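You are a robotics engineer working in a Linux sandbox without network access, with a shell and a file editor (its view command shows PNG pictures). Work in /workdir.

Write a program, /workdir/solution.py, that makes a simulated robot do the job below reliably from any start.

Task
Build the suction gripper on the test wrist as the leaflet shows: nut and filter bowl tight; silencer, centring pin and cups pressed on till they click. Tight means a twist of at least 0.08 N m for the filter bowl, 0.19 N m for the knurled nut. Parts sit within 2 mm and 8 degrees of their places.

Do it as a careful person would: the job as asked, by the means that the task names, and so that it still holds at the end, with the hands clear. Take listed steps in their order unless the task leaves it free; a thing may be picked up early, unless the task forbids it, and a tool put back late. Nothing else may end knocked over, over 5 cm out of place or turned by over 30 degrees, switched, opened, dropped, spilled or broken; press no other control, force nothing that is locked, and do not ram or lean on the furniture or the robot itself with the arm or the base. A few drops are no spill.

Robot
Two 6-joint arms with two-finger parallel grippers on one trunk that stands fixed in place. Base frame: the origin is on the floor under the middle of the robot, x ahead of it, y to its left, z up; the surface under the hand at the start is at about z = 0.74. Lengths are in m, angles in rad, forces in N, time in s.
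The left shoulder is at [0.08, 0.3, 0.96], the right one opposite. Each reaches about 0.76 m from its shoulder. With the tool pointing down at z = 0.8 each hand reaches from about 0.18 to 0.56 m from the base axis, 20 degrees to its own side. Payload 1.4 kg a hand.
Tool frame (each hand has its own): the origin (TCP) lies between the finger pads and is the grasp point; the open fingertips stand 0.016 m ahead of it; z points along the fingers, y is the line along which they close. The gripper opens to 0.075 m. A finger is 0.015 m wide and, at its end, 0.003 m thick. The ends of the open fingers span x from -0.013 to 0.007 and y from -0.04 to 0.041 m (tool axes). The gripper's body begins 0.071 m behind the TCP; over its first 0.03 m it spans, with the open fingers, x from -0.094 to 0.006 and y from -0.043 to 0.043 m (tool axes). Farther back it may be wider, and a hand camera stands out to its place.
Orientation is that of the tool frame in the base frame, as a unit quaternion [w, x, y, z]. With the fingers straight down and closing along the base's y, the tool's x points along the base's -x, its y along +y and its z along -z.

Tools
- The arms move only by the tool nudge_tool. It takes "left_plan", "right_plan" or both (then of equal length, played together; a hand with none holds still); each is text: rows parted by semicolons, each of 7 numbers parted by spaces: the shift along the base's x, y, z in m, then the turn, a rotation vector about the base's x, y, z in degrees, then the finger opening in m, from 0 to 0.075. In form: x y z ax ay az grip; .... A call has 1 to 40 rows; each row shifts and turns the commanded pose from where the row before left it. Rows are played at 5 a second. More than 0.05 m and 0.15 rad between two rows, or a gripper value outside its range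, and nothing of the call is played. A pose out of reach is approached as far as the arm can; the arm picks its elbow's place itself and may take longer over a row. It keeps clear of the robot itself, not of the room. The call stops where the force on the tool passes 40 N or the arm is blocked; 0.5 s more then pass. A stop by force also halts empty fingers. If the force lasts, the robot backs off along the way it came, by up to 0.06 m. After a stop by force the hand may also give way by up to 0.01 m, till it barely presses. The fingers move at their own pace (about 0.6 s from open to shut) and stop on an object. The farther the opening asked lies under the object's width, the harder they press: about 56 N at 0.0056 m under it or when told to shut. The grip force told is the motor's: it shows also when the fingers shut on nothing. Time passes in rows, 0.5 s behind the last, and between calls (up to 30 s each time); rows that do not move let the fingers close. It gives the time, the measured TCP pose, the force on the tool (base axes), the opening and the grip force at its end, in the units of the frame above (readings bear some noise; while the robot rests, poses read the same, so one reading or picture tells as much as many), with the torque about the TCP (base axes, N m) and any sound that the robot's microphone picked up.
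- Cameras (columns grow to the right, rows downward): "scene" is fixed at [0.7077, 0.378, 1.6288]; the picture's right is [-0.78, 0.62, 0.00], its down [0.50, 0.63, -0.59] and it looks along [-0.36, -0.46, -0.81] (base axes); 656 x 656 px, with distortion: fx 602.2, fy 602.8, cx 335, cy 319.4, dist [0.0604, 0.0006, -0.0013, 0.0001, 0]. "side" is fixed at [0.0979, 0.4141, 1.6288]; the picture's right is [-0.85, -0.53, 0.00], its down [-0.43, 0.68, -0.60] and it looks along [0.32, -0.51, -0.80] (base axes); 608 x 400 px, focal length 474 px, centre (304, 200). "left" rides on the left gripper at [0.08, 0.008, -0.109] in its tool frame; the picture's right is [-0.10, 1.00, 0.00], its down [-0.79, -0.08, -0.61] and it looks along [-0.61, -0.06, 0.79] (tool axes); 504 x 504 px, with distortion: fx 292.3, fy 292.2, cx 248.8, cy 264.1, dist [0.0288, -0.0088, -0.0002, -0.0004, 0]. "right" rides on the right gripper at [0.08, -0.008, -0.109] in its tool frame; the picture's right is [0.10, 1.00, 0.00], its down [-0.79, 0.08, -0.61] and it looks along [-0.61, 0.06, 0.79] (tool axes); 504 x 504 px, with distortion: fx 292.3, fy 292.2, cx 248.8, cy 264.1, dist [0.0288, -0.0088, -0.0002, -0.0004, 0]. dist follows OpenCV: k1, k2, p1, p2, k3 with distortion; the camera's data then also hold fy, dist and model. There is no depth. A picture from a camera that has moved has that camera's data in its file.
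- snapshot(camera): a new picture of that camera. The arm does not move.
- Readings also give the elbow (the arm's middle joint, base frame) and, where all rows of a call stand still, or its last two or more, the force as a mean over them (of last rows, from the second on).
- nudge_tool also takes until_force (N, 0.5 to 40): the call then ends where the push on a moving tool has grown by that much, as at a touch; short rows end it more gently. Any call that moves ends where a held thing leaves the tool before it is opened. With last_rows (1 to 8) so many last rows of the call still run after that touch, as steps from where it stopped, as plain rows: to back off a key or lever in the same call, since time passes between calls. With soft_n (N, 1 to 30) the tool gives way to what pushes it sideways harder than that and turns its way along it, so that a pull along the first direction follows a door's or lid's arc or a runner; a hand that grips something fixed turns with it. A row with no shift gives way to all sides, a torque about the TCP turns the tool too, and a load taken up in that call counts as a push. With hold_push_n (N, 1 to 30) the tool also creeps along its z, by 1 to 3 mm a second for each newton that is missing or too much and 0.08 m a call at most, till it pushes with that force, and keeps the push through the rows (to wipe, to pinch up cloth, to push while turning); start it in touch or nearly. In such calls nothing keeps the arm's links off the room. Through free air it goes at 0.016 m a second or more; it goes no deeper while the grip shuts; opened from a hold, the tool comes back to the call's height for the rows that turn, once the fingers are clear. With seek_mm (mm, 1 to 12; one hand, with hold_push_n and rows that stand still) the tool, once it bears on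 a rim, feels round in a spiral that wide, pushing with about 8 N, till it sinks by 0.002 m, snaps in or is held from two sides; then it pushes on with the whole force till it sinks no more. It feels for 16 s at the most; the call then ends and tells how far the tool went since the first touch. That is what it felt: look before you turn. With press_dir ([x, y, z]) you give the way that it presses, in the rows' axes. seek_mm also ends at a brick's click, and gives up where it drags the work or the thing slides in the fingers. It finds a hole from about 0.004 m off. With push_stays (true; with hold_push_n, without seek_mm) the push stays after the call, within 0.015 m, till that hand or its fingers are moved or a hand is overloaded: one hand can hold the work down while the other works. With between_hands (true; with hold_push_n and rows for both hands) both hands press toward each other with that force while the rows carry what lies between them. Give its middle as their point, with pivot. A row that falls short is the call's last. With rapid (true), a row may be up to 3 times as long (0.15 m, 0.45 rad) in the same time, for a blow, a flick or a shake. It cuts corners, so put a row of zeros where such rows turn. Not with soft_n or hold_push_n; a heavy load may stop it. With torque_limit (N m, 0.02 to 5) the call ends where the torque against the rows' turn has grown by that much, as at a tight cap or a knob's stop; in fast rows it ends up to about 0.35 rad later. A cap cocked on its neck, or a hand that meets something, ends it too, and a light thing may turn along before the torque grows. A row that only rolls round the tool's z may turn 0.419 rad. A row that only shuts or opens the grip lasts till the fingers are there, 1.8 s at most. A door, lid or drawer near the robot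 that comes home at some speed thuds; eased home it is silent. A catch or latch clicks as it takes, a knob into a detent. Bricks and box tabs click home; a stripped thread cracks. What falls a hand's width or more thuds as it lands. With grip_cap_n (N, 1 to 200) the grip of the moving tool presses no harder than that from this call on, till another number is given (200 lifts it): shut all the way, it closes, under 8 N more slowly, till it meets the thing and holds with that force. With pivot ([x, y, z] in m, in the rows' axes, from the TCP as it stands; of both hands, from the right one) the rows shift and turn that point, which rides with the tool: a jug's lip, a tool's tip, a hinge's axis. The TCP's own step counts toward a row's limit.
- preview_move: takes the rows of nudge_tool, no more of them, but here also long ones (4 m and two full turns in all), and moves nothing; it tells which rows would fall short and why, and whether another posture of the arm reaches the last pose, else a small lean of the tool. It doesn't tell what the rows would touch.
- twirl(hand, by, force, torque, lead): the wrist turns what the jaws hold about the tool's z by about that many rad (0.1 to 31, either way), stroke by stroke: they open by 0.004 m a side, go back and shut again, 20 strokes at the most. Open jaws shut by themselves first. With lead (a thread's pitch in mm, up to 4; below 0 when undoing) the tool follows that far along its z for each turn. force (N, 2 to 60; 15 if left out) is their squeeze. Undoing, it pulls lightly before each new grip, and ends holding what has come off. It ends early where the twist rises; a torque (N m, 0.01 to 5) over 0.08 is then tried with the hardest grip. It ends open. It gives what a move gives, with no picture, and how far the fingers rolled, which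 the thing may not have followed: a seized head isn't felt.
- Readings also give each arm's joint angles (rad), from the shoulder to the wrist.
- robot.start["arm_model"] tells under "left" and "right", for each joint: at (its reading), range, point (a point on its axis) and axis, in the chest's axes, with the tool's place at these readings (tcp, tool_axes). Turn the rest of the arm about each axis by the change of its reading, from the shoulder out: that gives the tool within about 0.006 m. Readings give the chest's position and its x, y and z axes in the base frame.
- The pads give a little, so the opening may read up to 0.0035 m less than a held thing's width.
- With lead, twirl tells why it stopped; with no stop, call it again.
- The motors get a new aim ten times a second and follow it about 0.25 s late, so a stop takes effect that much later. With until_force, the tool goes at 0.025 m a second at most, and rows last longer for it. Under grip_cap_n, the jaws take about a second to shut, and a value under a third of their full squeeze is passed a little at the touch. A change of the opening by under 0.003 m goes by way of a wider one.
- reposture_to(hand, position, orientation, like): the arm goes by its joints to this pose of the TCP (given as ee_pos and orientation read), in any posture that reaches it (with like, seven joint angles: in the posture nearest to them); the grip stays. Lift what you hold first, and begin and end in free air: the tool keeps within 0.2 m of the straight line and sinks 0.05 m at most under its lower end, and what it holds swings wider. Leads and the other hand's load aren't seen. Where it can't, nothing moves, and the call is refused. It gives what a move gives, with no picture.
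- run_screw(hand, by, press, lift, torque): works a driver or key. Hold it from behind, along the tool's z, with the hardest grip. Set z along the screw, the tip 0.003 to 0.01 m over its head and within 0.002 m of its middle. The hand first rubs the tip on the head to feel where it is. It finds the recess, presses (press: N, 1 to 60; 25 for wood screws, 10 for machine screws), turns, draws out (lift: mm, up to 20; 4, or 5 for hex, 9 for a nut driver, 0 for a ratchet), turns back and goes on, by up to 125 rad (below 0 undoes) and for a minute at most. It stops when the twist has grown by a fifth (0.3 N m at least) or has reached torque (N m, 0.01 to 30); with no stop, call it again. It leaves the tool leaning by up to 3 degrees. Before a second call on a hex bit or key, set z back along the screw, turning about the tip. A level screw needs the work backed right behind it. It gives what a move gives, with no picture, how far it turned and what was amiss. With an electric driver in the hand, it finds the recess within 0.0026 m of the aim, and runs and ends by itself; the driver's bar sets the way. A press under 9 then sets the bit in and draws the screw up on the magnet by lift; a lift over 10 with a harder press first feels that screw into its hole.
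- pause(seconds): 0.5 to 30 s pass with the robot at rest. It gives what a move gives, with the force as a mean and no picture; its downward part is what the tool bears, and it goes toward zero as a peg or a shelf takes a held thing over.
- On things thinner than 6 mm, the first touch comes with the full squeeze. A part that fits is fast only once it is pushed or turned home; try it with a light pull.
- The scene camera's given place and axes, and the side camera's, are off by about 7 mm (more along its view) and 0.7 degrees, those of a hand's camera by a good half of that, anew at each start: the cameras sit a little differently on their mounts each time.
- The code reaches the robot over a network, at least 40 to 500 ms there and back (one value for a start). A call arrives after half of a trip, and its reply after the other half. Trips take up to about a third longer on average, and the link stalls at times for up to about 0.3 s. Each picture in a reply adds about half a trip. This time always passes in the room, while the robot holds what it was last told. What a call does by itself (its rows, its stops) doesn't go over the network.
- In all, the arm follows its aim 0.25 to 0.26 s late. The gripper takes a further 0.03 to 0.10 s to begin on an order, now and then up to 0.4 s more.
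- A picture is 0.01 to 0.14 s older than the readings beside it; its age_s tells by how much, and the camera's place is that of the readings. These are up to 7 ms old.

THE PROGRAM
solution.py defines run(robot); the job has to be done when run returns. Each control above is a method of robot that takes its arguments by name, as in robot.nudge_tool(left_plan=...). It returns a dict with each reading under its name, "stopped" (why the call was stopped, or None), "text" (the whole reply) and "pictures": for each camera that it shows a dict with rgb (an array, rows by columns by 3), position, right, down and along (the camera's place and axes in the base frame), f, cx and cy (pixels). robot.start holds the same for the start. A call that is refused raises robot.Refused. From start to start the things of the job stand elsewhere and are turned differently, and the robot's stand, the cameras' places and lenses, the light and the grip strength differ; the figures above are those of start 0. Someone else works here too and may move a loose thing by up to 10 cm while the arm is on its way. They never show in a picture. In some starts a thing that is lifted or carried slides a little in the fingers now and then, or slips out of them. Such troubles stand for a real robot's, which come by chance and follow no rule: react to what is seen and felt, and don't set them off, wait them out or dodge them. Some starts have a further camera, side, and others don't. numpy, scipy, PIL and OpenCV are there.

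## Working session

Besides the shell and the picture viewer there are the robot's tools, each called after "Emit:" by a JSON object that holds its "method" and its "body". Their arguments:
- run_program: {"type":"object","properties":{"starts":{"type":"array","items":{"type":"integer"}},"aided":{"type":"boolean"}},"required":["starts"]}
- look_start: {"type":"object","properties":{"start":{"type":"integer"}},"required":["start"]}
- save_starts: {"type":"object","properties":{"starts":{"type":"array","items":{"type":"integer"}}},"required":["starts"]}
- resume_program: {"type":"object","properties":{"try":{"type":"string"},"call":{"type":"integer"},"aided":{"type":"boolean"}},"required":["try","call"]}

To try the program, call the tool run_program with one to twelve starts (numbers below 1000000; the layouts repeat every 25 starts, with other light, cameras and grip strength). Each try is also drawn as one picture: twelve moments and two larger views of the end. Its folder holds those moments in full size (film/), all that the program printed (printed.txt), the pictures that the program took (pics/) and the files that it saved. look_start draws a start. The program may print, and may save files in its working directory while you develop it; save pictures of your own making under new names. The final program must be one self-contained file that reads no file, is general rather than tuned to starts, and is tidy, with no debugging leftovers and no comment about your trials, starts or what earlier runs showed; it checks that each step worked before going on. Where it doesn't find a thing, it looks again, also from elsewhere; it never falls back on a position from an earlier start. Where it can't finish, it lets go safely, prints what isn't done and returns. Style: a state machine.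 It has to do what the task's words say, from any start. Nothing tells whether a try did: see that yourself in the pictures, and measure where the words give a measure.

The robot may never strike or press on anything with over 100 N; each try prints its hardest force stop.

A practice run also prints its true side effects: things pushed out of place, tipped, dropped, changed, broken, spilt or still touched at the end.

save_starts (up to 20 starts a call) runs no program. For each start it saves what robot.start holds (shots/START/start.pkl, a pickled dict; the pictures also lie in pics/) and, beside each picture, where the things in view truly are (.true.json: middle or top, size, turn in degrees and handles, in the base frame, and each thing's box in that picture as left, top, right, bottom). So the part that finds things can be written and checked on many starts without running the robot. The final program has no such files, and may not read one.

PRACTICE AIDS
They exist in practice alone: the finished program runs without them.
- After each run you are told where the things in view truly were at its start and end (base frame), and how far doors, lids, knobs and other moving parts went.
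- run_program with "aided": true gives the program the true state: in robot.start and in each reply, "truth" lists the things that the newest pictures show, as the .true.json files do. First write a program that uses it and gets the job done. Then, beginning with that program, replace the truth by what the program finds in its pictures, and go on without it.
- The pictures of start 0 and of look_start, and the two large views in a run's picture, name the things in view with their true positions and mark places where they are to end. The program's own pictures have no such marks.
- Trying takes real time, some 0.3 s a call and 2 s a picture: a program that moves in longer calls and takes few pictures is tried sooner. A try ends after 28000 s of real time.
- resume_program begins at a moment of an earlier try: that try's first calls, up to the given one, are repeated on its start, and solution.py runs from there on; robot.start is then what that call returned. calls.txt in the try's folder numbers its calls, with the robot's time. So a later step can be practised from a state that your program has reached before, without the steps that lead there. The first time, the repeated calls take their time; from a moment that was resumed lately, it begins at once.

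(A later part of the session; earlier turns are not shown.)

```bash
cd /workdir && cat src/00_head.py src/25_parts.py src/75_seats.py src/87_screw.py
```

```text
import contextlib
import functools
import itertools

import cv2
import numpy as np
from scipy.linalg import block_diag
from scipy.spatial import ConvexHull
from scipy.spatial.transform import Rotation

PIXEL_ORIGIN = 0.5
FAINT_EDGE = 0.05
EDGE_NOISE = 1.0
# ---------------------------------------------------------------- the parts, the fixtures and the hand

MAT = 1.2
SQUARE = np.array([(1, 1), (-1, 1), (-1, -1), (1, -1)])
STEM_PLACES = 25.46 * SQUARE
COUPLING_PINS = [(-20, 0), (14, 0)]
EJECTOR_PINS = [(0, -12), (0, 12)]
FILTER_PLACE, NOZZLE_PLACE, DOWEL_PLACE = (-56, 0), (56, 0), (0, -20)


def wrist_shape(foot):
    plate = SQUARE * (55, 49.85)
    shape = Shape().outline(plate, 7.6).outline(plate, foot, 0.5).prism(plate, 0, 7.6)
    for corner in SQUARE * (47, 41.9):
        shape.turned([(3.9, 7.6, 0), (3.9, 10.9)], corner)
    shape.turned([(33, 7.6), (33, 14.6, 0), (35.1, 14.6), (35.1, 22.8), (35.1, 46.3), (31.4, 46.3, 0), (31.4, 55)])
    shape.turned([(3.93, 55), (3.93, 112.4), (3.93, 142.4, 0), (3.1, 145.2)])
    return shape.turned([(2.83, 55), (2.83, 62.7)], DOWEL_PLACE)


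def rack_shape(foot):
    shape = Shape().outline(SQUARE * (100, 17), 15).prism(SQUARE * (100, 17), 0, 16)
    shape.outline(SQUARE * (113, 18), 3, 0.5).prism(SQUARE * (115, 18), 0, 7)
    for k in range(-2, 3):
        shape.ring(5.2, 15, (40 * k, 0), 2)
    return shape


def board_shape(foot):
    """The leaflet's board, which leans back on a stand."""
    low, halfway, top = (np.array([(-211, 0, 2), (211, 0, 2)]) + np.array([0, 0.5, 0.866]) * h for h in (0, 200, 310))
    shape = Shape().line(*low, pitch=3).line(low[0], halfway[0], pitch=3).line(low[1], halfway[1], pitch=3)
    return shape.lump(np.vstack([low, top, low * (1, 1, 0), top * (1, 1, 0)]))


def coupling_shape(foot):
    shape = Shape().turned([(27.8, foot), (27.8, 12)]).ring(4, 12).ring(3, 12, DOWEL_PLACE)
    for place in COUPLING_PINS:
        shape.turned([(3, 12), (3, 19)], place)
    return shape


def ejector_shape(foot):
    outline = rounded_box(72, 18, 7.9)
    shape = Shape().outline(outline, 22).outline(outline, foot, 0.5).prism(outline, 0, 22)
    shape.ring(3.9, 22).ring(5.9, 22, NOZZLE_PLACE)
    for place in COUPLING_PINS:
        shape.ring(2.95, 22, place)
    for place in EJECTOR_PINS:
        shape.turned([(2.5, 22), (2.5, 29)], place)
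    return shape.turned([(11, 22), (11, 27.5), (2.75, 27.5), (2.75, 43.8)], FILTER_PLACE)


def cross_shape(foot, height, bore):
    arc = np.linspace(-np.pi / 4, 3 * np.pi / 4, 11)
    arm = np.vstack([(21.1, 6.96), np.c_[np.cos(arc), np.sin(arc)] * 10 + STEM_PLACES[0], (6.96, 21.1)])
    arms = [arm @ rotation(UP * k * np.pi / 2)[:2, :2].T for k in range(4)]
    shape = Shape().outline(np.vstack(arms), height).outline(np.vstack(arms), foot, 0.5).ring(4, height)
    shape.prism(np.vstack([arm[[0, -1]] for arm in arms]), 0, height)
    for arm, place in zip(arms, STEM_PLACES):
        shape.prism(arm[[0, 1, 3, 5, 7, 9, 11, 12]], 0, height).ring(bore, height, place)
    return shape


def manifold_shape(foot):
    return cross_shape(foot, 12, 4.9).ring(2.5, 12, EJECTOR_PINS[0]).ring(2.5, 12, EJECTOR_PINS[1])


def round_shape(profile, bore=None):
    def build(foot):
        shape = Shape().turned([(profile[0][0], foot)] + profile)
        return shape.ring(*bore) if bore else shape
    return build


class Kind:
    """A sort of thing: its model, a point of telling colour, where the pads take it (width, heights), after what turn
    it looks the same, after what turn it can be gripped again and the poses in which it may rest."""

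    def __init__(self, name, build, colour, mark, width=0, heights=(), period=0.0, count=1, square=0.0, weight=0.0):
        self.name, self.period, self.count, self.square, self.weight = name, period, count, square, weight
        self.standing, self.shape = build(MAT).done(), build(0).done()
        self.colour, self.mark = colour, np.array(mark) * MM
        self.width, self.heights = width * MM, np.array(heights) * MM
        self.rests = [np.eye(4)] if period else [np.eye(4), lying(self.shape)]


def lying(shape):
    """The pose in which a round part lies on its side."""
    profile = np.c_[np.linalg.norm(shape.corners[:, :2], axis=1), shape.corners[:, 2]]
    sides = ConvexHull(np.vstack([profile, profile * (-1, 1)])).equations
    out, up, depth = sides[np.argmax((sides[:, 0] > 0.5) * (sides @ (0, shape.middle[2], 1) + 1))]
    return frame(-UP * depth, rotation((0, np.arctan2(out, -up), 0)))


WRIST = Kind("test wrist", wrist_shape, "steel", (0, 0, 55), period=2 * np.pi)
RACK = Kind("rack", rack_shape, "steel", (0, 0, 15), period=np.pi)
BOARD = Kind("leaflet", board_shape, "white", (0, 0, 2), period=2 * np.pi)
COUPLING = Kind("coupling", coupling_shape, "red", (0, 10, 12), 56, [2.5, 5], 2 * np.pi, weight=1.0)
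EJECTOR = Kind("ejector body", ejector_shape, "brass", (-56, 0, 27.5), 36, [6, 11], 2 * np.pi, square=np.pi, weight=3.3)
MANIFOLD = Kind("manifold", manifold_shape, "black", (0, 0, 12), 42.2, [4, 6], np.pi, square=np.pi / 2, weight=1.0)
KEEPER = Kind("keeper plate", lambda foot: cross_shape(foot, 8, 6), "brass", (0, 0, 8), 42.2, [1.8], np.pi / 2,
              square=np.pi / 2, weight=1.0)
ELEMENT = Kind("filter element", round_shape([(7.5, 20)], (2.9, 20)), "white", (0, 0, 9), 15, [6, 11])
CARTRIDGE = Kind("nozzle cartridge", round_shape([(5.4, 25, 0), (5.7, 25), (5.7, 29.4)]), "green", (0, 0, 27.5), 11.4, [19])
BOWL = Kind("filter bowl", round_shape([(14.3, 32.7)]), "clear", (0, 0, 16), 28.6, [14])
SILENCER = Kind("silencer", round_shape([(9.65, 27.9)]), "black", (0, 0, 14), 19.3, [11])
STEM = Kind("cup stem", round_shape([(4.6, 10.5, 0), (7.8, 10.5, 0.5), (7.8, 13.6), (5.95, 13.6, 0), (5.95, 35),
                                     (3.46, 35, 0), (3.46, 44.3)]), "steel", (0, 0, 22), 12, [21], count=4)
NUT = Kind("knurled nut", round_shape([(8.5, 10.8, 0), (12, 10.8), (12, 22)], (4, 22)), "brass", (0, 0, 11), 24, [10])
PIN = Kind("centring pin", round_shape([(7.4, 12.2), (3, 12.2, 0), (3, 20.4, 0), (0.9, 24)]), "white", (0, 0, 9), 14.8, [2.5, 6])
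CUP = Kind("suction cup", round_shape([(8, 9.1, 0), (13, 12.4), (9.7, 16, 0), (13.85, 22.4)]), "blue", (0, 0, 14), 27, [8],
           count=4)
FIXTURES, FACING = [WRIST, RACK, BOARD], -np.pi / 2
PARTS = [COUPLING, EJECTOR, ELEMENT, CARTRIDGE, BOWL, SILENCER, MANIFOLD, STEM, KEEPER, NUT, PIN, CUP]

FINGER_Z = np.array([16, 12, 7, 1, -6, -14, -24, -36, -48, -60])
FINGER_FAR = np.array([-4.4, -8.2, -12.7, -17.9, -22.3, -27.5, -33.8, -41.7, -50, -58])
FINGER_NEAR = np.interp(FINGER_Z, [0, 16], [8.3, 6.1])
FINGER_THICK = np.array([2.6, 3, 3.3, 3.6, 4.7, 6.2, 10.5, 15.5, 20.5, 27])


@functools.lru_cache(64)
def hand_shape(opening, camera=True):
    """The gripper in the tool frame, for an opening in mm."""
    shape = Shape()
    far, near = np.c_[FINGER_FAR, 0 * FINGER_Z, FINGER_Z], np.c_[FINGER_NEAR, FINGER_THICK, FINGER_Z]
    corners = np.stack([far, far + near * (0, 1, 0), near, near * (1, 0, 1)], 1)
    for side in (-1, 1):
        outline = (np.vstack([far[7::-1], near[0] * (1, 0, 1), near[:9]]) + (0, opening / 2, 0)) * (1, side, 1)
        for a, b in zip(outline, outline[1:]):
            shape.line(a, b, pitch=1.5)
        for rows in ([0, 3, 5], [5, 9]):
            shape.lump((corners[rows].reshape(-1, 3) + (0, opening / 2, 0)) * (1, side, 1))
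    shape.prism(SQUARE * (12, 54) + (-4, 0), -75, -59).prism(SQUARE * (51, 44) + (-44, 0), -190, -70)
    if camera:
        shape.prism(SQUARE * (21, 20) + (86, 0), -138, -100).prism(SQUARE * (35, 12) + (35, 0), -130, -104)
    return shape.done()
# ---------------------------------------------------------------- the leaflet

STUD_TOP = 145
APPROACH = 0.016


class Seat:
    """A part's place in the gripper, on the part of a base seat or on the test wrist.

    Heights are in mm over the foot of the test wrist: the final one, the one at which the part comes to rest before it
    is screwed or pressed home, and the gates, where its underside meets a pin or a hole's rim on the way down.
    """

    def __init__(self, kind, height, gates, base=None, at=(0, 0), loose=None, lead=0.0, torque=0.0):
        self.kind, self.base, self.lead, self.torque = kind, base, lead * MM, torque
        self.height, self.loose, self.gates = height * MM, (loose or height) * MM, np.array(gates) * MM
        self.local = frame(np.r_[np.array(at) * MM, self.height - (base.height if base else 0)])
        self.nominal = base.nominal @ self.local if base else self.local
        self.clicks, self.rise = bool(loose) and not torque, self.gates[0] - self.height + APPROACH
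        self.part, self.done = None, False


def leaflet():
    """The seats in the order in which they are filled."""
    coupling = Seat(COUPLING, 55, [STUD_TOP, 62.7])
    ejector = Seat(EJECTOR, 67, [STUD_TOP, 74], coupling)
    element = Seat(ELEMENT, 94.5, [110.8], ejector, FILTER_PLACE)
    cartridge = Seat(CARTRIDGE, 75.3, [89], ejector, NOZZLE_PLACE)
    bowl = Seat(BOWL, 89, [114.5], ejector, FILTER_PLACE, loose=94, lead=1.5, torque=0.08)
    silencer = Seat(SILENCER, 89, [105], cartridge, loose=91)
    manifold = Seat(MANIFOLD, 89, [STUD_TOP, 96], ejector)
    stems = [Seat(STEM, 91, [101], manifold, place) for place in STEM_PLACES]
    keeper = Seat(KEEPER, 104.4, [STUD_TOP, 126], manifold)
    nut = Seat(NUT, 112, [STUD_TOP], loose=120, lead=1.25, torque=0.19)
    cups = [Seat(CUP, 125.5, [135.5], stem, loose=126) for stem in stems]
    pin = Seat(PIN, 135, [STUD_TOP], loose=136)
    return [coupling, ejector, element, cartridge, bowl, silencer, manifold, *stems, keeper, nut, pin, *cups]
# ---------------------------------------------------------------- screwing

TURN_GAP = 6 * MM
TURN_STEP = 10 * DEG
RUNNING_TWIST, SPARE_TWIST = 0.25, 0.3


class Screwing:
    """Turns a part that sits on its thread, stroke by stroke. The hand goes round the part's own axis."""

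    def __init__(self, bench, seat):
        self.bench, self.seat, self.part = bench, seat, seat.part
        self.opening = self.part.kind.width + 2 * TURN_GAP
        self.arm, self.grasp, self.sweep = self.longest_stroke(bench.arms)

    @property
    def left(self):
        """The thread's length that is still to go."""
        return self.part.local[2, 3] - self.seat.local[2, 3]

    @property
    def angle(self):
        """How far the hand stands clockwise from the start of its stroke."""
        return wrap(-yaw_of(self.arm.hand.pose @ inverse(self.grasp)) - self.sweep / 2) + self.sweep / 2

    @property
    def twist(self):
        """The torque with which the part resists."""
        return self.arm.reply[self.arm.side + "_wrist_torque"][2]

    def tool(self, angle):
        return frame(self.part.pose[:3, 3], yaw=-angle) @ self.grasp

    def longest_stroke(self, arms):
        """The arm and the first grasp with which the hand gets the farthest round the part, and that angle."""
        kind, obstacles, best = self.part.kind, self.bench.obstacles(self.part), (0,)
        top, yaws = frame(self.part.pose[:3, 3]), np.arange(17, -18, -1) * TURN_STEP
        bottom = shifted(top, -UP * self.left)
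        for arm, tilt in itertools.product(arms, np.arange(0, 46, 5) * DEG):
            grasps = np.array([grasp_frame(yaw, tilt, kind.heights[0]) for yaw in yaws])
            free = np.minimum(arm.hand.solve(top @ grasps)[1], arm.hand.solve(bottom @ grasps)[1]) > JOINT_ROOM + 0.03
            if free.sum() - 5 * tilt <= best[0]:
                continue
            free[free] = [cramp(obstacles, kind, pose, TURN_GAP) < 1.2 for pose in bottom @ grasps[free]]
            for run in np.split(np.arange(len(yaws)), np.flatnonzero(np.diff(free)) + 1):
                if free[run[0]] and len(run) > 3 and len(run) - 5 * tilt > best[0]:
                    best = (len(run) - 5 * tilt, arm, grasps[run[0]], (len(run) - 1) * TURN_STEP)
        if not best[0]:
            raise Trouble(f"no hand has room to turn the {kind.name}")
        return best[1:]

    def arc(self, angle, pace):
        """Rows of joints that take the hand round to the angle, by about pace a row."""
        hand, start = self.arm.hand, self.angle
        shares = eased(int(abs(angle - start) / pace) + 2)
        poses = np.array([self.tool(start + share * (angle - start)) for share in shares])
        joints = hand.solve(poses)[0]
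        first, last = self.arm.joints - hand.solve(self.tool(start))[0], hand.joints_for(poses[-1]) - joints[-1]
        return list(joints + np.outer((1 - shares) ** 3, first) + np.outer(shares, last))

    def run(self):
        arm, middle = self.arm, self.sweep / 2
        self.bench.use(arm)
        self.bench.travel(arm, shifted(self.tool(middle), UP * 0.03), self.opening)
        self.bench.look(arm, self.part)
        arm.follow(arm.line(self.tool(middle), 0.006))
        strokes = int(1.5 * (self.seat.loose - self.seat.height) / self.seat.lead * 2 * np.pi / self.sweep) + 3
        tight = any(not self.stroke() and self.tighten() for _ in range(strokes))
        arm.follow(self.arc(middle, 9 * DEG))
        self.bench.lift()
        if not tight:
            raise Trouble(f"the {self.part.kind.name} doesn't get tight")

    def stroke(self):
        """Turns the part as far as the hand can; False if it resisted."""
        self.take_hold(0.0)
        free = self.turn(self.sweep, 7 * DEG, torque_limit=RUNNING_TWIST) and self.twist < RUNNING_TWIST
        self.release()
        return free

    def tighten(self):
        """Leads the hand on by an angle that the soft wrist turns into a known twist, till the part stands against it."""
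        self.take_hold(max(self.sweep / 2 - 0.3, 0))
        held = 0
        for _ in range(8):
            start = self.angle
            self.turn(start + (self.seat.torque + SPARE_TWIST) / STIFFNESS[5], 0.02)
            held = (held + 1) * (self.angle - start < 0.02 and self.twist > self.seat.torque + 0.6 * SPARE_TWIST)
            if held == 2:
                break
        self.release()
        return held == 2 and self.left < SEAT_SLACK

    def take_hold(self, angle):
        arm = self.arm
        arm.follow(self.arc(angle, 9 * DEG))
        self.bench.look(arm, self.part, spread((0.01, 0.01, 1.5), 0.01))
        arm.trim(self.tool(angle), PAD, 1.5 * GRASP_ERRORS, 2)
        arm.relax(0.0)
        if abs(arm.opening - self.part.kind.width) > 4 * MM:
            raise Trouble(f"the fingers missed the {self.part.kind.name}")

    def release(self):
        self.arm.relax(self.opening)
        self.bench.unsettle()

    def turn(self, angle, pace, **options):
        """Turns on to the angle; False if the twist ended that early."""
        start = self.angle
        try:
            self.arm.follow(self.arc(angle, pace), force=1.5, **options)
        except Stopped:
            return False
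        finally:
            advance = max(self.angle - start, 0) / (2 * np.pi) * self.seat.lead
            self.part.local = shifted(self.part.local, -UP * min(advance, max(self.left, 0)))
            self.part.doubt(spread((0, 0, 0.25 * advance / MM), 0))
        return True
```

```bash
cd /workdir && cat src/60_arm.py src/80_cell.py; cat dev/trace.py
```

```text
# ---------------------------------------------------------------- driving an arm

WIDE_OPEN = 0.075
STIFFNESS = np.array([80.0, 80.0, 80.0, 10.0, 10.0, 10.0])
JOINT_JUMP = 0.004


def read_pose(reply, side):
    w, x, y, z = reply[side + "_orientation"]
    return frame(reply[side + "_ee_pos"], Rotation.from_quat([x, y, z, w]).as_matrix())


def base_step(pose, other):
    """Shift and turn from one pose to the other, in base axes."""
    return np.r_[other[:3, 3] - pose[:3, 3], rotation_vector(other[:3, :3] @ pose[:3, :3].T)]


def eased(rows):
    even = np.arange(1, rows + 1) / rows
    return (1 - np.cos(np.pi * even)) * 0.35 + 0.3 * even


class Stopped(Trouble):
    """The robot ended a move early."""


class Friction:
    """For each joint, the middle and half the width of the band within which its aim doesn't move it."""

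    def __init__(self):
        self.band = np.c_[[0, -3, -3, 0, 0, 0], [7, 23, 14, 18, 13, 13]] * 0.001
        self.covariance = np.tile(np.diag([0.005, 0.004]) ** 2, (6, 1, 1))

    def lead(self, signs):
        return self.band[:, 0] + signs * self.band[:, 1]

    def drift(self, amount):
        self.covariance += amount * np.diag([0.003, 0.0015]) ** 2

    def learn(self, lags, signs):
        """Takes in the lags of the joints that have just come to rest in free air."""
        for joint in np.flatnonzero(signs * (np.abs(lags - self.lead(signs)) < 0.03)):
            rates, covariance = np.array([1, signs[joint]]), self.covariance[joint]
            gain = covariance @ rates / (rates @ covariance @ rates + 0.002 ** 2)
            self.band[joint] += gain * (lags[joint] - rates @ self.band[joint])
            covariance -= np.outer(gain, rates @ covariance)
        self.band[:, 1] = np.maximum(self.band[:, 1], 0.002)


class Arm:
    """Plays joint paths. The aim runs ahead of each moving joint by what its friction takes."""

    def __init__(self, robot, world, side):
        self.robot, self.side, self.chain = robot, side, Chain(robot.start, side)
        tool = read_pose(robot.start, side)
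        self.aim = self.chain.solve(tool)[0]
        self.hand = Hand(world, self.chain, self.aim)
        self.mount = inverse(tool) @ Picture(robot.start["pictures"][side]).pose
        self.camera = Body(world, None, self.hand, self.mount, spread((2, 2.2, 4.5), 0.25))
        self.friction = Friction()
        self.grip, self.load, self.touching, self.heard = WIDE_OPEN, None, False, ""
        self.read(robot.start)

    @property
    def joints(self):
        return self.hand.joints

    @property
    def lag(self):
        return self.aim - self.joints - self.sag(self.joints)

    def sag(self, joints):
        """How far the aim must lie off the joints to bear the load."""
        return self.chain.rates(joints)[2] / STIFFNESS * self.load.kind.weight if self.load else 0.0

    def read(self, reply):
        self.reply, self.opening = reply, reply[self.side + "_opening"]
        self.heard += " ".join(line for line in reply["text"].splitlines() if line.startswith("heard"))
        self.hand.shape = hand_shape(round(self.opening / MM, 1), camera=False)
        self.hand.move(self.chain.solve(read_pose(reply, self.side))[0])
        return reply

    def picture(self):
        picture = Picture(self.robot.snapshot(camera=self.side)["pictures"][self.side])
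        self.hand.move(self.chain.solve(picture.pose @ inverse(self.mount))[0])
        return picture

    def play(self, aims, grips=None, touching=False, **options):
        """Sends the aims as rows, in as many calls as it takes."""
        rows, last = [], self.aim
        for aim, grip in zip(aims, np.broadcast_to(self.grip if grips is None else grips, len(aims))):
            step = base_step(self.chain.pose(last), self.chain.pose(aim))
            parts = int(max(np.linalg.norm(step[:3]) / 0.048, np.linalg.norm(step[3:]) / 0.145)
                        / (3 if options.get("rapid") else 1)) + 1
            rows += [np.r_[step[:3] / parts, step[3:] / parts / DEG, grip]] * parts
            last, self.grip = aim, grip
        self.aim = last
        for first in range(0, len(rows), 40):
            plan = "; ".join(" ".join(f"{value:.7f}" for value in row) for row in rows[first:first + 40])
            reply = self.read(self.robot.nudge_tool(**{self.side + "_plan": plan}, **options))
            if reply["stopped"] or "out of reach" in reply["text"]:
                self.aim = self.joints
                self.friction.drift(4)
                self.hand.strain(3)
                raise Stopped(reply["stopped"] or f"the {self.side} arm fell short")
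        if touching or self.touching:
            self.hand.strain(3 if touching else 1)
        self.touching = touching
        return self.reply

    def leading(self, path):
        """The aims that make the joints follow a path of readings, and the way in which each last moves."""
        aims, last, signs = [], self.joints, np.zeros(6)
        rest = np.clip(self.lag, self.friction.lead(-1), self.friction.lead(1))
        for joints in path:
            signs = np.where(np.abs(joints - last) < 2e-5, signs, np.sign(joints - last))
            aims.append(joints + self.sag(joints) + np.where(signs, self.friction.lead(signs), rest))
            last = joints
        return np.array(aims), signs

    def follow(self, path, force=0.0, touching=False, **options):
        """Moves along a path. A downward force on the load grows evenly on the way."""
        start, (aims, signs) = self.joints, self.leading(path)
        if force:
            rates = self.chain.rates(self.joints, self.load.pose[:3, 3] if self.load else None)
            aims = aims - np.outer(np.linspace(0, force, len(aims) + 1)[1:], rates[2] / STIFFNESS)
        self.play(list(aims) + [aims[-1]], touching=touching or force > 0, **options)
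        self.friction.drift(min(np.abs(self.joints - start).sum(), 1) + 0.05)
        if not self.touching:
            ran = signs * (self.joints - np.vstack([start, path])[-7:][0]) > JOINT_JUMP
            self.friction.learn(self.lag, signs * ran)

    def legs(self, stations, speed=1.0):
        """Rows of joints that pass the stations, slowing at each."""
        path, last = [], self.joints
        for station in stations:
            poses = self.chain.pose(np.linspace(last, station, 5))
            steps = np.array([base_step(a, b) for a, b in zip(poses, poses[1:])])
            length = max(np.linalg.norm(steps[:, :3], axis=1).sum() / 0.032,
                         np.linalg.norm(steps[:, 3:], axis=1).sum() / 0.1, np.abs(station - last).max() / 0.13)
            path += list(last + eased(int(length / speed) + 2)[:, None] * (station - last))
            last = station
        return path

    def line(self, pose, pace=0.012):
        """Rows of joints that take the tool straight to the pose."""
        start = self.hand.pose
        step = base_step(start, pose)
        shares = eased(int(max(np.linalg.norm(step[:3]) / pace, np.linalg.norm(step[3:]) / (5 * pace))) + 2)
        poses = np.array([frame(start[:3, 3] + s * step[:3], rotation(s * step[3:]) @ start[:3, :3]) for s in shares])
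        joints, room = self.hand.solve(poses)
        if room[-1] < 0.01:
            raise Trouble("a place is out of reach")
        return list(joints + shares[:, None] * (self.hand.joints_for(pose) - joints[-1]))

    def inch(self, step, rows=3, **options):
        """Moves some joints by a small step and leaves the others alone."""
        signs = np.sign(step)
        edge = self.joints + self.sag(self.joints) + self.friction.lead(signs)
        edge = np.where(signs * (edge - self.aim) > 0, edge, self.aim)
        self.play([edge + step * min(k / rows, 1) for k in range(rows + 2)], **options)

    def miss(self, pose, point):
        """Shift of a point of the tool and turn that are still needed to reach the pose, in base axes."""
        return np.r_[apply(pose, point) - apply(self.hand.pose, point), base_step(self.hand.pose, pose)[3:]]

    def trim(self, pose, point, allowed, tries=4):
        """Brings a point of the tool to its place within the allowed errors, with as few joints as will do it."""
        for _ in range(tries):
            miss = self.miss(pose, point) / allowed
            if np.linalg.norm(miss) < 1:
                return True
            rates = self.chain.rates(self.joints, apply(self.hand.pose, point)) / allowed[:, None]
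            choices = []
            for used in list(itertools.product((0, 1), repeat=6))[1:]:
                step = np.linalg.lstsq(rates * used, miss, rcond=1e-6)[0] * used
                scatter = np.where(np.abs(step) < JOINT_JUMP, 0.6, 0.4) * JOINT_JUMP * used
                choices.append((((miss - rates @ step) ** 2).sum() + ((rates * scatter) ** 2).sum(), step))
            step = min(choices, key=lambda choice: choice[0])[1]
            self.inch(step - (self.hand.bend(self.joints + 2 * step) - self.hand.bent) * (step != 0))
        return np.linalg.norm(self.miss(pose, point) / allowed) < 1

    def relax(self, opening=None):
        """Takes all strain out of the arm, then moves the fingers."""
        aim = self.joints + self.friction.lead(0)
        self.play([self.aim + share * (aim - self.aim) for share in (0.5, 1, 1)])
        if opening is not None:
            self.set_grip(opening)

    def set_grip(self, opening, **options):
        self.play([self.aim], opening, touching=self.touching, **options)
# ---------------------------------------------------------------- seeing

GONE, SEEN, FOUND = 0.22, 0.36, 0.41
NEAR = 0.37
ROUGH = [RACK, BOARD]
RACK_PLACE = (0.214, 0.02, 0)


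class Cell:
    """The robot at its bench, and what its hand cameras tell of the things on it."""

    def __init__(self, robot):
        self.robot, self.world = robot, World()
        self.arms = [Arm(robot, self.world, side) for side in ("left", "right")]
        self.wrist, self.toppled, self.hints = None, set(), []
        for arm in self.arms:
            self.see_fingers(arm, Picture(robot.start["pictures"][arm.side]))

    def bodies(self, kind):
        return [body for body in self.world.things() if body.kind is kind]

    def loose(self, kind=None):
        """The parts that stand or lie on the table, the surest first."""
        return sorted((body for body in self.world.things() if body.parent is self.world.table
                       and body.kind in ([kind] if kind else PARTS)), key=lambda body: -body.merit - body.sure)

    def missing(self):
        return [kind for kind in PARTS if sum(body.sure for body in self.bodies(kind)) < kind.count]

    def forget(self, body):
        body.known = False
        if body.sure:
            self.hints.append(np.r_[body.pose[:2, 3], TABLE])

    def screens(self, arm, without=None):
        view = inverse(arm.camera.pose)
        return [(body.shape, view @ body.pose) for body in self.world.things() + [other.hand for other in self.arms]
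                if body is not without]

    def see_fingers(self, arm, picture):
        fit = find(picture, [(arm.hand.shape, np.eye(4))], *self.world.expect(arm.hand, arm.camera),
                   self.screens(arm, arm.hand))
        if fit.support > 0.58:
            self.world.learn(arm.hand, arm.camera, fit)

    def see(self, arm, picture, body, slip=None):
        """Fits a known body in the picture: True if it is there, False if not, None if the picture can't tell.

        slip is the covariance of a step that it may or may not have made.
        """
        guess, covariance = self.world.expect(body, arm.camera)
        if picture.shows(apply(guess, body.shape.corners)).mean() < 0.1:
            return None
        model, screens = [(body.shape, np.eye(4))], self.screens(arm, body)
        fit = find(picture, model, guess, covariance, screens)
        if slip is not None:
            other = find(picture, model, guess, covariance + slip, screens, most=3)
            if other.support > max(fit.support + 0.06, SEEN) and other.count > 0.7 * fit.count:
                body.doubt(slip)
                fit = other
        body.fit = fit
        if fit.count < 30:
            return None
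        if fit.support < SEEN or fit.weakest < GONE or fit.surprise > 30:
            return False
        self.world.learn(body, arm.camera, fit, trusted=body.kind not in ROUGH)
        return True

    def review(self, arm, picture, body):
        """Sees a landmark, and keeps count of whether a loose part is still where it was."""
        there = self.see(arm, picture, body)
        if there is None or body not in self.loose():
            return
        if there:
            body.sure, body.hits, body.merit = True, min(body.hits + 1, 3), 0.7 * body.merit + 0.3 * body.fit.support
        elif np.linalg.norm(body.fit.pose[:3, 3]) < NEAR and body.fit.count > 70:
            body.hits -= 4 if body.fit.support < GONE else 1
            if body.hits < 0:
                self.forget(body)

    def look(self, arm, part=None, slip=None, also=(), search=False):
        """Takes a picture and fits the landmarks in it, then the part. Tells of the part as see does."""
        self.picture = picture = arm.picture()
        marks = [body for body in self.world.things() if body is not part and (
            search if body.kind in ROUGH else body.parent is self.world.table or body.seat and body.kind.period or body in also)]
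        marks.sort(key=lambda body: (body.kind is not WRIST and not body.sure, body.kind in ROUGH, -body.shape.size))
        for body in marks:
            self.review(arm, picture, body)
        there = part and self.see(arm, picture, part, slip)
        if search:
            self.discover_fixtures(arm)
        if search and self.wrist:
            self.discover(arm)
        return there

    def on_bench(self, x, y):
        """Whether a loose part may be there: beside the test wrist, and not under the leaflet."""
        free = (np.abs(x - self.wrist.local[0, 3] + 0.02) < 0.3) & (np.abs(y - self.wrist.local[1, 3] - 0.025) < 0.405)
        for board in self.bodies(BOARD):
            across, back, _ = apply(inverse(board.local), np.stack([x.ravel(), y.ravel(), 0 * x.ravel()], 1)).T
            free &= ((np.abs(across) > 0.216) | (back < -0.005)).reshape(x.shape)
        return free

    def search(self, arm, region, distance):
        view, rates = self.world.relation(self.world.table, arm.camera)
        return Search(self.picture, view, rates @ self.world.covariance @ rates.T, self.screens(arm), region, distance)

    def discover_fixtures(self, arm):
        """Searches the last picture for the test wrist, with the rack bolted down beside it, and the leaflet behind."""
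        if not self.wrist:
            self.wrist = self.discover_fixture(arm, WRIST, lambda x, y: (x > 0.25) & (x < 0.7), 0.55)
            if not self.wrist:
                return
            Body(self.world, RACK, self.wrist, frame(RACK_PLACE), spread((6, 6, 0.2), (0.1, 0.1, 1)))
        ahead, left = self.wrist.local[:2, 3]
        if not self.bodies(BOARD):
            self.discover_fixture(arm, BOARD, lambda x, y: (np.abs(x - ahead - 0.2) < 0.12) & (np.abs(y - left) < 0.2), 0.8)

    def discover_fixture(self, arm, kind, region, distance):
        search = self.search(arm, region, distance)
        for pose in search.propose(templates_of(kind)[0]):
            body = self.place(kind, pose, 30)
            fit = find(self.picture, [(body.shape, np.eye(4))], *self.world.expect(body, arm.camera), search.screens, 4)
            body.known = fit.weakest > FOUND and fit.count > 0.5 * len(kind.shape.edges)
            if body.known:
                self.world.learn(body, arm.camera, fit, trusted=False)
                return body

    def discover(self, arm):
        """Searches the last picture for what is missing, large things first, and for what looks like it."""
        missing = self.missing()
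        if not missing:
            return
        search = self.search(arm, self.on_bench, NEAR)
        small = [kind for kind in PARTS if not kind.period and (kind in missing or kind.colour in ("white", "steel"))]
        for kinds in ([kind for kind in missing if kind.period], small):
            finds = [Find(search, template, pose) for kind in kinds
                     for template in templates_of(kind)[:None if kind in self.toppled and kind in missing else 1]
                     for pose in search.propose(template)]
            for found in sorted(finds, key=lambda found: -found.merit):
                if found.merit > FOUND and (found.cover & search.free).sum() > 0.4 * found.cover.sum():
                    body = self.place(found.kind, found.pose, 30)
                    fit = Fit(self.picture, [(body.shape, np.eye(4))], *self.world.expect(body, arm.camera),
                              search.screens, found.fitted, (1.3, 0.9))
                    self.world.learn(body, arm.camera, fit, trusted=False)
                    body.merit, search.free = found.merit, search.free & ~found.cover

    def place(self, kind, pose, doubt, body=None):
        """A body at a pose on the table, within doubt (mm). Beside a fixture it may rest on that."""
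        if not body:
            spares = [node for node in self.world.nodes if isinstance(node, Body) and not node.known]
            body = spares[0] if spares else Body(self.world, kind, None, pose, np.zeros((6, 6)))
            body.sure, body.hits, body.visits = False, 0, 0
        beside = kind not in FIXTURES and any(
            other.shape.distance(apply(inverse(other.pose) @ self.world.table.pose @ pose, kind.shape.corners)).min() < 0.004
            for other in self.bodies(WRIST) + self.bodies(RACK))
        lying = abs(pose[2, 2]) < 0.99
        tilt = 12 if lying and beside else 5 if lying else 0.15
        errors = spread((doubt, doubt, 3 if beside else 1 if lying else 0.2), (tilt, tilt, 1.5 + doubt / 4))
        body.kind, body.seat = kind, None
        body.put(self.world.table, pose, about(kind.shape.middle * UP, in_own_axes(pose, errors)))
        return body
import sys as _sys
def mmdeg(v): return np.r_[v[:3]/MM,v[3:]/DEG]
def _nm(b): return b.kind.name.split()[-1][:4]
def overlay(cell,arm,pic,k=2):
    im=cv2.resize(pic.rgb[...,::-1],None,fx=k,fy=k,interpolation=cv2.INTER_CUBIC)
    for b in cell.world.things():
        pose=inverse(arm.camera.pose)@b.pose
        if not pic.shows(apply(pose,b.shape.corners)).any(): continue
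        P,T,W=visible_edges(pic,pose,[(b.shape,np.eye(4))],cell.screens(arm,b))
        for u in pic.project(apply(pose,P[W>0])): cv2.circle(im,tuple(np.round(((u+.5)*k-.5)*8).astype(int)),4,(0,255,0),-1,cv2.LINE_AA,3)
    return im[::-1,::-1]
def _state(arm):
    r=arm.reply; s=arm.side
    return '%s lag %s F %s T %s op %.1f/%d %s %s'%(s[0],((arm.aim-arm.joints)*1000).round().astype(int).tolist(),r[s+'_force'],r[s+'_wrist_torque'],r[s+'_opening']*1000,r[s+'_finger_force'],r['stopped'] or '',[l for l in r['text'].split('\n') if 'hear' in l] or '')
def _truth(part):
    T=[t for t in (REC.truth or []) if t['name']==part.kind.name]
    if not T: return ''
    c=apply(part.pose,part.kind.shape.middle*(0,0,1)); t=min(T,key=lambda t:np.linalg.norm(t['centre']-c))
    return 'true %s %s yaw %s tilt %s err %s'%(t['centre'],t['foot_top_z'],t['yaw'],t['tilt'],((c-t['centre'])*1000).round(1))
def _wrap(cls,name,after):
    f=getattr(cls,name)
    def g(self,*a,**k):
        r=None
        try: r=f(self,*a,**k); return r
        finally: after(self,r,*a,**k)
    setattr(cls,name,g)
_SEEN={}; _VIEWS=open('views.pkl','wb')
def _see(self,r,arm,pic,body,slip=None):
    if r is not None: _SEEN[body]='%s:%s%.2f/%d/%d'%(_nm(body),'+' if r else '-',body.fit.support,body.fit.count,body.fit.surprise)
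_wrap(Cell,'see',_see)
def _look(self,r,arm,part=None,*a,**k):
    import pickle
    log('  look',_SEEN.get(part,'?') if part else '',_SEEN.get(self.wrist,''),'%d/%d'%(sum('+' in v for v in _SEEN.values()),len(_SEEN)),*[v for b,v in _SEEN.items() if ':-' in v and b is not part and b is not self.wrist],_truth(part) if part else ''); _SEEN.clear()
    pickle.dump((REC.n,arm.side,arm.opening,arm.camera.pose,arm.hand.pose,[(b.kind.name,b.pose,b is part) for b in self.world.things()]),_VIEWS); _VIEWS.flush()
_wrap(Cell,'look',_look)
_wrap(Cell,'forget',lambda s,r,b:log('# forget',_nm(b),b.pose[:3,3].round(3).tolist(),b.sure))
def _disc(s,r,arm):
    for b in s.loose():
        if not b.sure and getattr(b,'_t',None) is not b.kind: b._t=b.kind; log('# new',_nm(b),b.pose[:3,3].round(3).tolist(),'tilt %d merit %.2f'%(lean_of(b.pose)/DEG,b.merit))
        if b.sure: b._t=None
_wrap(Cell,'discover',_disc)
_wrap(Arm,'play',lambda s,r,aims,*a,**k:log('   ',_sys._getframe(2).f_code.co_name,_sys._getframe(3).f_code.co_name,len(aims),_state(s)))
_wrap(Screwing,'turn',lambda s,r,*a,**k:log('*',_nm(s.part),_sys._getframe(2).f_code.co_name,r,'left %.1f angle %d/%d twist %.2f'%(s.left/MM,s.angle/DEG,s.sweep/DEG,s.twist),s.arm.heard))
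_wrap(Insertion,'look',lambda s,r:log('*',_nm(s.part),_sys._getframe(2).f_code.co_name,r,mmdeg(s.offset).round(1),s.arm.reply[s.arm.side+'_force'],s.arm.heard))
def _load(s,r,*a):
    p=s.arm.load; d=mmdeg(base_step(s._held,p.local)) if p and getattr(s,'_held',None) is not None else np.zeros(6)
    if p: s._held=p.local
    if np.abs(d/(1.5,1.5,1.5,3,3,3)).max()>1: log('# slid',_nm(p),d.round(1),r)
_wrap(Bench,'check_load',_load)
_wrap(Bench,'grip',lambda s,r,p:setattr(s,'_held',p.local))
def _move(s):
    m=s.move
    return '%s %s cost %.1f %s psi %d'%(_nm(s.part),'home' if m.home else 'aside',m.cost,m.arm.side,np.degrees(np.arctan2(-m.grasp[2,0],-m.grasp[2,2]))) if m and m.arm and s.part else ''
_wrap(Job,'choose',lambda s,r:log('===== choose',r and r.__name__,_move(s),s.part.pose[:3,3].round(3).tolist() if s.part else ''))
_wrap(Job,'carry',lambda s,r:log('===== carry',_move(s)))
_wrap(Job,'check',lambda s,r:log('===== check',r is not None,mmdeg(s.insertion.offset).round(1)))
_wrap(Job,'begin_survey',lambda s,r:log('===== survey',[k.name for k in s.missing()]))
_rec=Job.recover
def _recover(s): log('===== TROUBLE',s.trouble); return _rec(s)
Job.recover=_recover
_wrap(Job,'abandon',lambda s,r:log('===== TROUBLE abandon'))
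_wrap(Job,'finish',lambda s,r:log('===== finish',sum(x.done for x in s.seats)))
```

```bash
cd /workdir && ls runs/021_start46; grep -E "\*|=====|#" runs/021_start46/log.txt | grep -v "# new" | cut -c1-170 | head -120
```

```text
calls.txt
film
film.png
log.txt
pics
printed.txt
rec.pkl
solution.py
views.pkl
12 31.3 ===== survey ['ejector body', 'filter bowl', 'silencer', 'manifold', 'cup stem', 'keeper plate', 'suction cup']
37 87.8 ===== choose approach coup home cost 1.5 right psi 20 [0.35, -0.098, 0.739]
47 104.7 ===== carry coup home cost 1.2 right psi 19
49 109.3 * coup run True [  2.3   1.6 162.9  -0.   -0.6  -0.2] [-6.7, -2.5, -2.3] 
51 112.4 * coup enter True [  1.2   1.  151.5   0.   -0.6  -0. ] [0.3, 0.9, 1.7] 
57 122.5 * coup enter True [ -0.1   0.3 142.9  -0.   -0.3  -0.3] [-1.3, -0.6, 1.2] 
59 128.3 * coup enter True [  0.6   0.  133.2  -0.2   0.4  -0.3] [-1.1, 0.5, 1.1] 
61 133.7 * coup pass_gate True [ 0.8  0.5 68.   0.1 -0.4 -0.3] [1.1, 0.6, 0.9] 
63 137.6 * coup pass_gate True [ 1.   0.6 58.3  0.1 -0.7 -0.2] [-2.8, 0.4, 4.3] 
65 140.6 * coup settle True [ 1.2  0.7 58.2  0.1 -0.5 -0.1] [-7.3, -1.8, 2.5] 
67 143.6 * coup push True [ 1.3  0.9 58.1  0.2 -0.5 -0.1] [-5.4, 0.0, 0.9] 
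70 151.2 * coup push True [ 1.5  1.  58.   0.2 -0.6  0. ] [-1.2, -1.2, 5.0] 
73 158.7 * coup push True [ 1.6  1.1 57.8  0.2 -0.6  0.1] [-7.1, -0.1, 9.1] 
74 164.6 ===== TROUBLE the coupling doesn't go home
77 170.1 ===== carry coup home cost 1.1 right psi 18
79 172.7 * coup run True [  0.5  -0.4 162.5   0.   -0.2  -0.1] [-5.6, -0.5, -1.5] 
81 175.9 * coup enter True [  2.9   0.3 152.5   0.1  -0.6   0. ] [0.4, -0.4, 2.8] 
86 184.6 * coup enter True [  1.3   0.7 138.6  -0.1   0.6   0.7] [-2.0, -1.4, 0.7] 
88 189.9 * coup pass_gate True [ 1.6  0.8 67.2  0.1 -0.3  0.2] [1.0, 0.6, 1.3] 
90 193.6 * coup pass_gate True [ 1.9  0.9 57.7  0.3 -0.8 -0.1] [-0.7, 0.2, 4.9] 
92 196.4 * coup settle True [ 1.9  1.  57.7  0.3 -0.8 -0. ] [-6.1, -0.4, 2.0] 
94 199.5 * coup push True [ 2.   1.1 57.7  0.2 -0.5 -0.1] [-3.8, -0.1, 3.1] 
97 207.1 * coup push True [ 1.9  1.2 57.7  0.2 -0.5 -0. ] [0.9, 0.6, 9.2] 
100 214.8 * coup push True [ 2.1  1.2 57.7  0.2 -0.5 -0. ] [-0.2, -0.7, 12.6] 
101 220.4 ===== TROUBLE the coupling doesn't go home
104 225.9 ===== carry coup aside cost 1.9 right psi 18
114 250.0 ===== choose approach coup home cost 1.5 right psi 20 [0.323, -0.043, 0.739]
127 268.9 ===== carry coup home cost 1.2 right psi 19
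129 273.7 * coup run True [  3.5   1.2 164.4  -0.1  -1.    0.3] [4.9, 2.1, 0.3] 
131 277.4 * coup enter True [  1.    1.3 146.    0.1   0.    0.3] [-1.5, -0.5, 0.3] 
137 287.5 * coup enter True [ -1.8  -0.4 144.3  -0.2   1.7  -0.2] [-7.5, -0.3, -0.4] 
139 293.5 * coup enter True [ -1.5  -0.2 144.2  -0.1   1.6  -0.3] [-7.0, -1.2, 4.3] 
142 298.3 * coup enter True [  1.5   0.2 150.2   0.1  -0.2   0.1] [6.7, 1.5, 0.1] 
147 306.9 * coup enter True [  0.8  -0.  142.2  -0.3   0.2   1. ] [-2.9, -1.0, 1.2] 
149 312.2 * coup pass_gate True [ 1.   0.5 68.3  0.  -0.6  1. ] [0.7, 0.2, 1.0] 
151 316.0 * coup pass_gate True [ 1.   0.8 57.   0.2 -0.5  0.4] [-2.3, 1.3, 4.2] 
153 318.7 * coup settle True [ 1.1  0.8 57.   0.3 -0.4  0.2] [-8.4, -0.7, 2.0] 
155 321.9 * coup push True [ 1.2  0.9 56.9  0.3 -0.5  0.2] [-4.7, -0.9, 3.7] 
159 328.4 ===== check True [ 0.   0.  55.   0.1  0.1 -0. ]
159 328.4 ===== choose approach body home cost 1.9 right psi 10 [0.293, -0.193, 0.739]
170 349.4 ===== carry body home cost 1.6 right psi 9
172 356.9 * body run True [  0.4  -1.2 160.7  -0.2  -0.4   0.4] [-8.3, -1.5, -3.8] 
174 360.3 * body enter True [  5.1   0.6 152.3   0.3  -1.1   0.2] [1.0, -0.5, -0.2] 
180 371.1 * body enter True [  0.   -0.1 142.6  -0.1   0.1   0.8] [-1.7, 0.2, -0.5] 
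182 377.2 * body enter True [ -0.5   0.1 127.3  -0.3   1.6   0.9] [1.2, 0.7, -1.4] 
184 382.0 * body pass_gate True [ 0.3  0.4 77.8 -0.   0.2  0. ] [1.6, 0.8, -0.4] 
186 386.0 * body pass_gate True [ 0.3  0.3 66.3 -0.   0.1  0. ] [-1.6, 0.9, 2.5] 
188 389.3 * body push True [ 0.4  0.1 66.4 -0.   0.   0. ] [6.0, 1.7, 0.4] 
192 396.1 ===== check True [ 0.  0. 67.  0.  0. -0.]
192 396.1 ===== choose approach elem home cost 1.1 right psi 14 [0.541, -0.088, 0.739]
202 417.4 # slid elem [-1.9  0.1  1.1  0.1 -2.9 -0. ] True
202 417.4 ===== carry elem home cost 0.8 right psi 12
204 422.5 * elem run True [  0.8   3.4 129.6   0.   -0.2   0.1] [8.1, 3.2, -0.1] 
206 426.4 * elem enter True [  2.1   0.5 114.2   0.2  -0.3   0. ] [-0.3, 1.3, 1.7] 
210 433.5 * elem enter True [  1.1   0.6 102.   -0.4   1.6  -1.1] [-8.5, -2.4, -0.9] 
212 437.1 * elem settle True [ 1.   0.6 94.8  0.2  0.  -0.1] [6.4, 3.1, 0.9] 
214 440.3 * elem push True [ 1.1  0.6 94.6  0.  -0.4  0.2] [5.3, 1.6, 2.1] 
218 446.7 ===== check True [ 0.   0.  94.5 -0.  -0.  -0. ]
218 446.7 ===== choose approach cart home cost 1.3 right psi 19 [0.47, -0.309, 0.739]
229 468.6 # slid cart [-2.1  0.1  1.9 -0.3 -2.8  0.1] True
229 468.6 ===== carry cart home cost 0.6 right psi 17
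231 475.1 * cart run True [ -0.2   1.5 104.9   0.2   0.7   0.8] [-7.0, -0.8, -0.6] 
233 478.5 * cart enter True [-1.8  0.5 96.  -0.6  2.1  0.1] [1.1, 0.7, 1.5] 
236 483.8 * cart enter True [ 3.   0.1 85.7  0.1 -1.5  0.2] [-1.7, 1.1, 3.0] 
238 487.0 * cart settle None [ 2.1  0.2 76.1 -0.  -0.1  2.5] [-5.7, -0.3, 0.2] 
240 490.1 * cart push None [ 2.3  0.1 74.1  0.2 -0.6  0.8] [5.5, 0.1, 2.3] 
244 496.1 ===== check True [ 0.   0.  75.3 -0.  -0.1 -0. ]
244 496.1 ===== choose approach bowl home cost 1.0 right psi 25 [0.611, -0.431, 0.739]
254 512.7 ===== carry bowl home cost 0.4 right psi 25
256 518.2 * bowl run True [  1.9  -2.9 129.9   0.1   0.3  -0.4] [2.0, -0.3, 2.1] 
258 521.8 * bowl enter True [  0.4   1.8 117.1  -0.    0.4   0.2] [0.8, -0.8, 3.0] 
261 527.3 * bowl enter True [ -2.   -0.4 104.9  -0.7   1.5  -0. ] [-1.1, -1.2, 2.3] 
263 531.0 * bowl settle True [-0.2  0.1 94.1 -0.3  0.1 -1.9] [5.7, 2.4, 0.1] 
265 534.2 * bowl push True [ 0.   0.1 94.1 -0.2 -0.  -0.2] [0.4, 2.0, 8.1] 
269 540.3 ===== check True [-0.   0.  94.5 -0.  -0.1  0. ]
280 572.3 * bowl stroke True left 4.3 angle 219/220 twist 0.06 
289 600.0 * bowl stroke True left 3.4 angle 219/220 twist 0.03 
298 628.8 * bowl stroke True left 2.6 angle 219/220 twist 0.03 
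307 656.1 * bowl stroke True left 1.7 angle 219/220 twist 0.11 
316 684.3 * bowl stroke False left 1.0 angle 199/220 twist 0.15 
325 700.9 * bowl tighten True left 0.7 angle 92/220 twist 0.17 
326 702.4 * bowl tighten True left 0.7 angle 93/220 twist 0.24 
327 704.0 * bowl tighten True left 0.7 angle 93/220 twist 0.23 
328 705.6 * bowl tighten True left 0.7 angle 93/220 twist 0.26 
329 707.1 * bowl tighten True left 0.7 angle 94/220 twist 0.27 
330 708.7 * bowl tighten True left 0.7 angle 94/220 twist 0.24 
331 710.2 * bowl tighten True left 0.7 angle 94/220 twist 0.24 
332 711.8 * bowl tighten True left 0.7 angle 94/220 twist 0.23 
341 728.8 * bowl stroke False left 0.7 angle 1/220 twist 0.03 
349 743.4 * bowl tighten True left 0.6 angle 93/220 twist 0.28 
350 745.0 * bowl tighten True left 0.6 angle 94/220 twist 0.38 
354 751.3 ===== choose approach sile home cost 0.7 right psi 14 [0.464, -0.469, 0.739]
364 768.4 # slid sile [-2.2 -0.   2.2  0.2 -0.1 -0. ] True
364 768.4 ===== carry sile home cost 0.6 right psi 14
366 773.1 * sile run True [  0.4   1.2 120.6   0.2   0.2   0.2] [1.2, -0.6, 2.1] 
368 776.6 * sile enter True [  1.2   1.1 108.9  -0.3   1.3   0.1] [0.7, 0.6, 1.8] 
374 787.2 * sile enter True [  0.5   0.3 102.4  -0.3   0.7  -0.4] [-1.0, -0.2, 3.2] 
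376 791.1 * sile settle True [  1.1   0.2 102.2  -0.5  -0.4   0.2] [4.7, 1.0, 4.2] 
378 794.3 * sile push True [  1.1   0.2 102.1  -0.1  -0.4  -0.1] [-0.7, 0.7, 5.6] 
381 802.1 * sile push True [  1.7   0.1 101.5  -0.2  -0.5   0.2] [0.6, 0.1, 8.8] 
384 809.5 * sile push True [  2.2  -0.3 101.1   0.   -0.6   0.1] [2.2, 1.5, 8.1] 
385 815.3 ===== TROUBLE the silencer doesn't go home
388 818.8 ===== carry sile home cost 0.6 right psi 17
390 822.4 # forget nut [0.605, -0.131, 0.739] True
390 822.4 * sile run True [-12.9   2.6 117.4   0.2   3.    0.8] [6.2, 2.0, -3.6] 
392 826.2 * sile enter True [-10.1   1.7 105.2  -0.2   2.6  -0. ] [0.0, 1.6, -0.5] 
398 836.8 * sile enter True [ -3.4   0.3 100.4  -0.5   1.7  -0.1] [-2.2, 1.5, -2.2] 
400 840.2 * sile settle True [-3.7  0.3 94.2 -0.4  0.5  0.1] [7.2, 1.1, -0.5] 
402 843.0 * sile settle True [-3.4  0.1 93.9 -0.5  0.6  0.3] [-0.4, 1.3, 0.9] 
404 846.0 * sile push True [-3.8  0.1 93.  -0.2  0.5 -0.3] [-1.0, 0.2, 3.0] 
407 853.6 * sile push True [-4.1  0.  92.   0.5  0.9  0. ] [-5.3, 0.1, 2.2] 
409 856.6 * sile push True [-3.9 -0.  91.8  0.6  0.9 -0.3] [-0.6, -0.6, 6.3] 
411 859.7 * sile push True [-3.9 -0.1 91.8  0.6  0.7 -0.5] [0.5, -0.8, 8.4] 
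413 862.8 * sile push True [-3.3 -0.3 91.6  0.7  0.7  0. ] [0.2, -0.7, 12.3] 
415 866.0 * sile push True [-2.8 -0.4 91.3  0.7  0.7 -0.8] [0.9, -0.9, 17.3] 
417 869.2 * sile push True [-2.  -0.4 91.1  0.7  0.6 -0.3] [-1.6, -2.3, 20.9] 
419 872.5 * sile push True [-0.8 -0.5 91.   0.8  0.6  0.2] [1.2, -1.1, 25.6] 
421 875.9 * sile push True [-0.3 -0.6 91.   0.9 -0.2 -0.7] [2.7, -1.7, 21.9] 
421 875.9 ===== TROUBLE the silencer doesn't click
424 881.7 ===== carry sile aside cost 1.0 right psi 18
```

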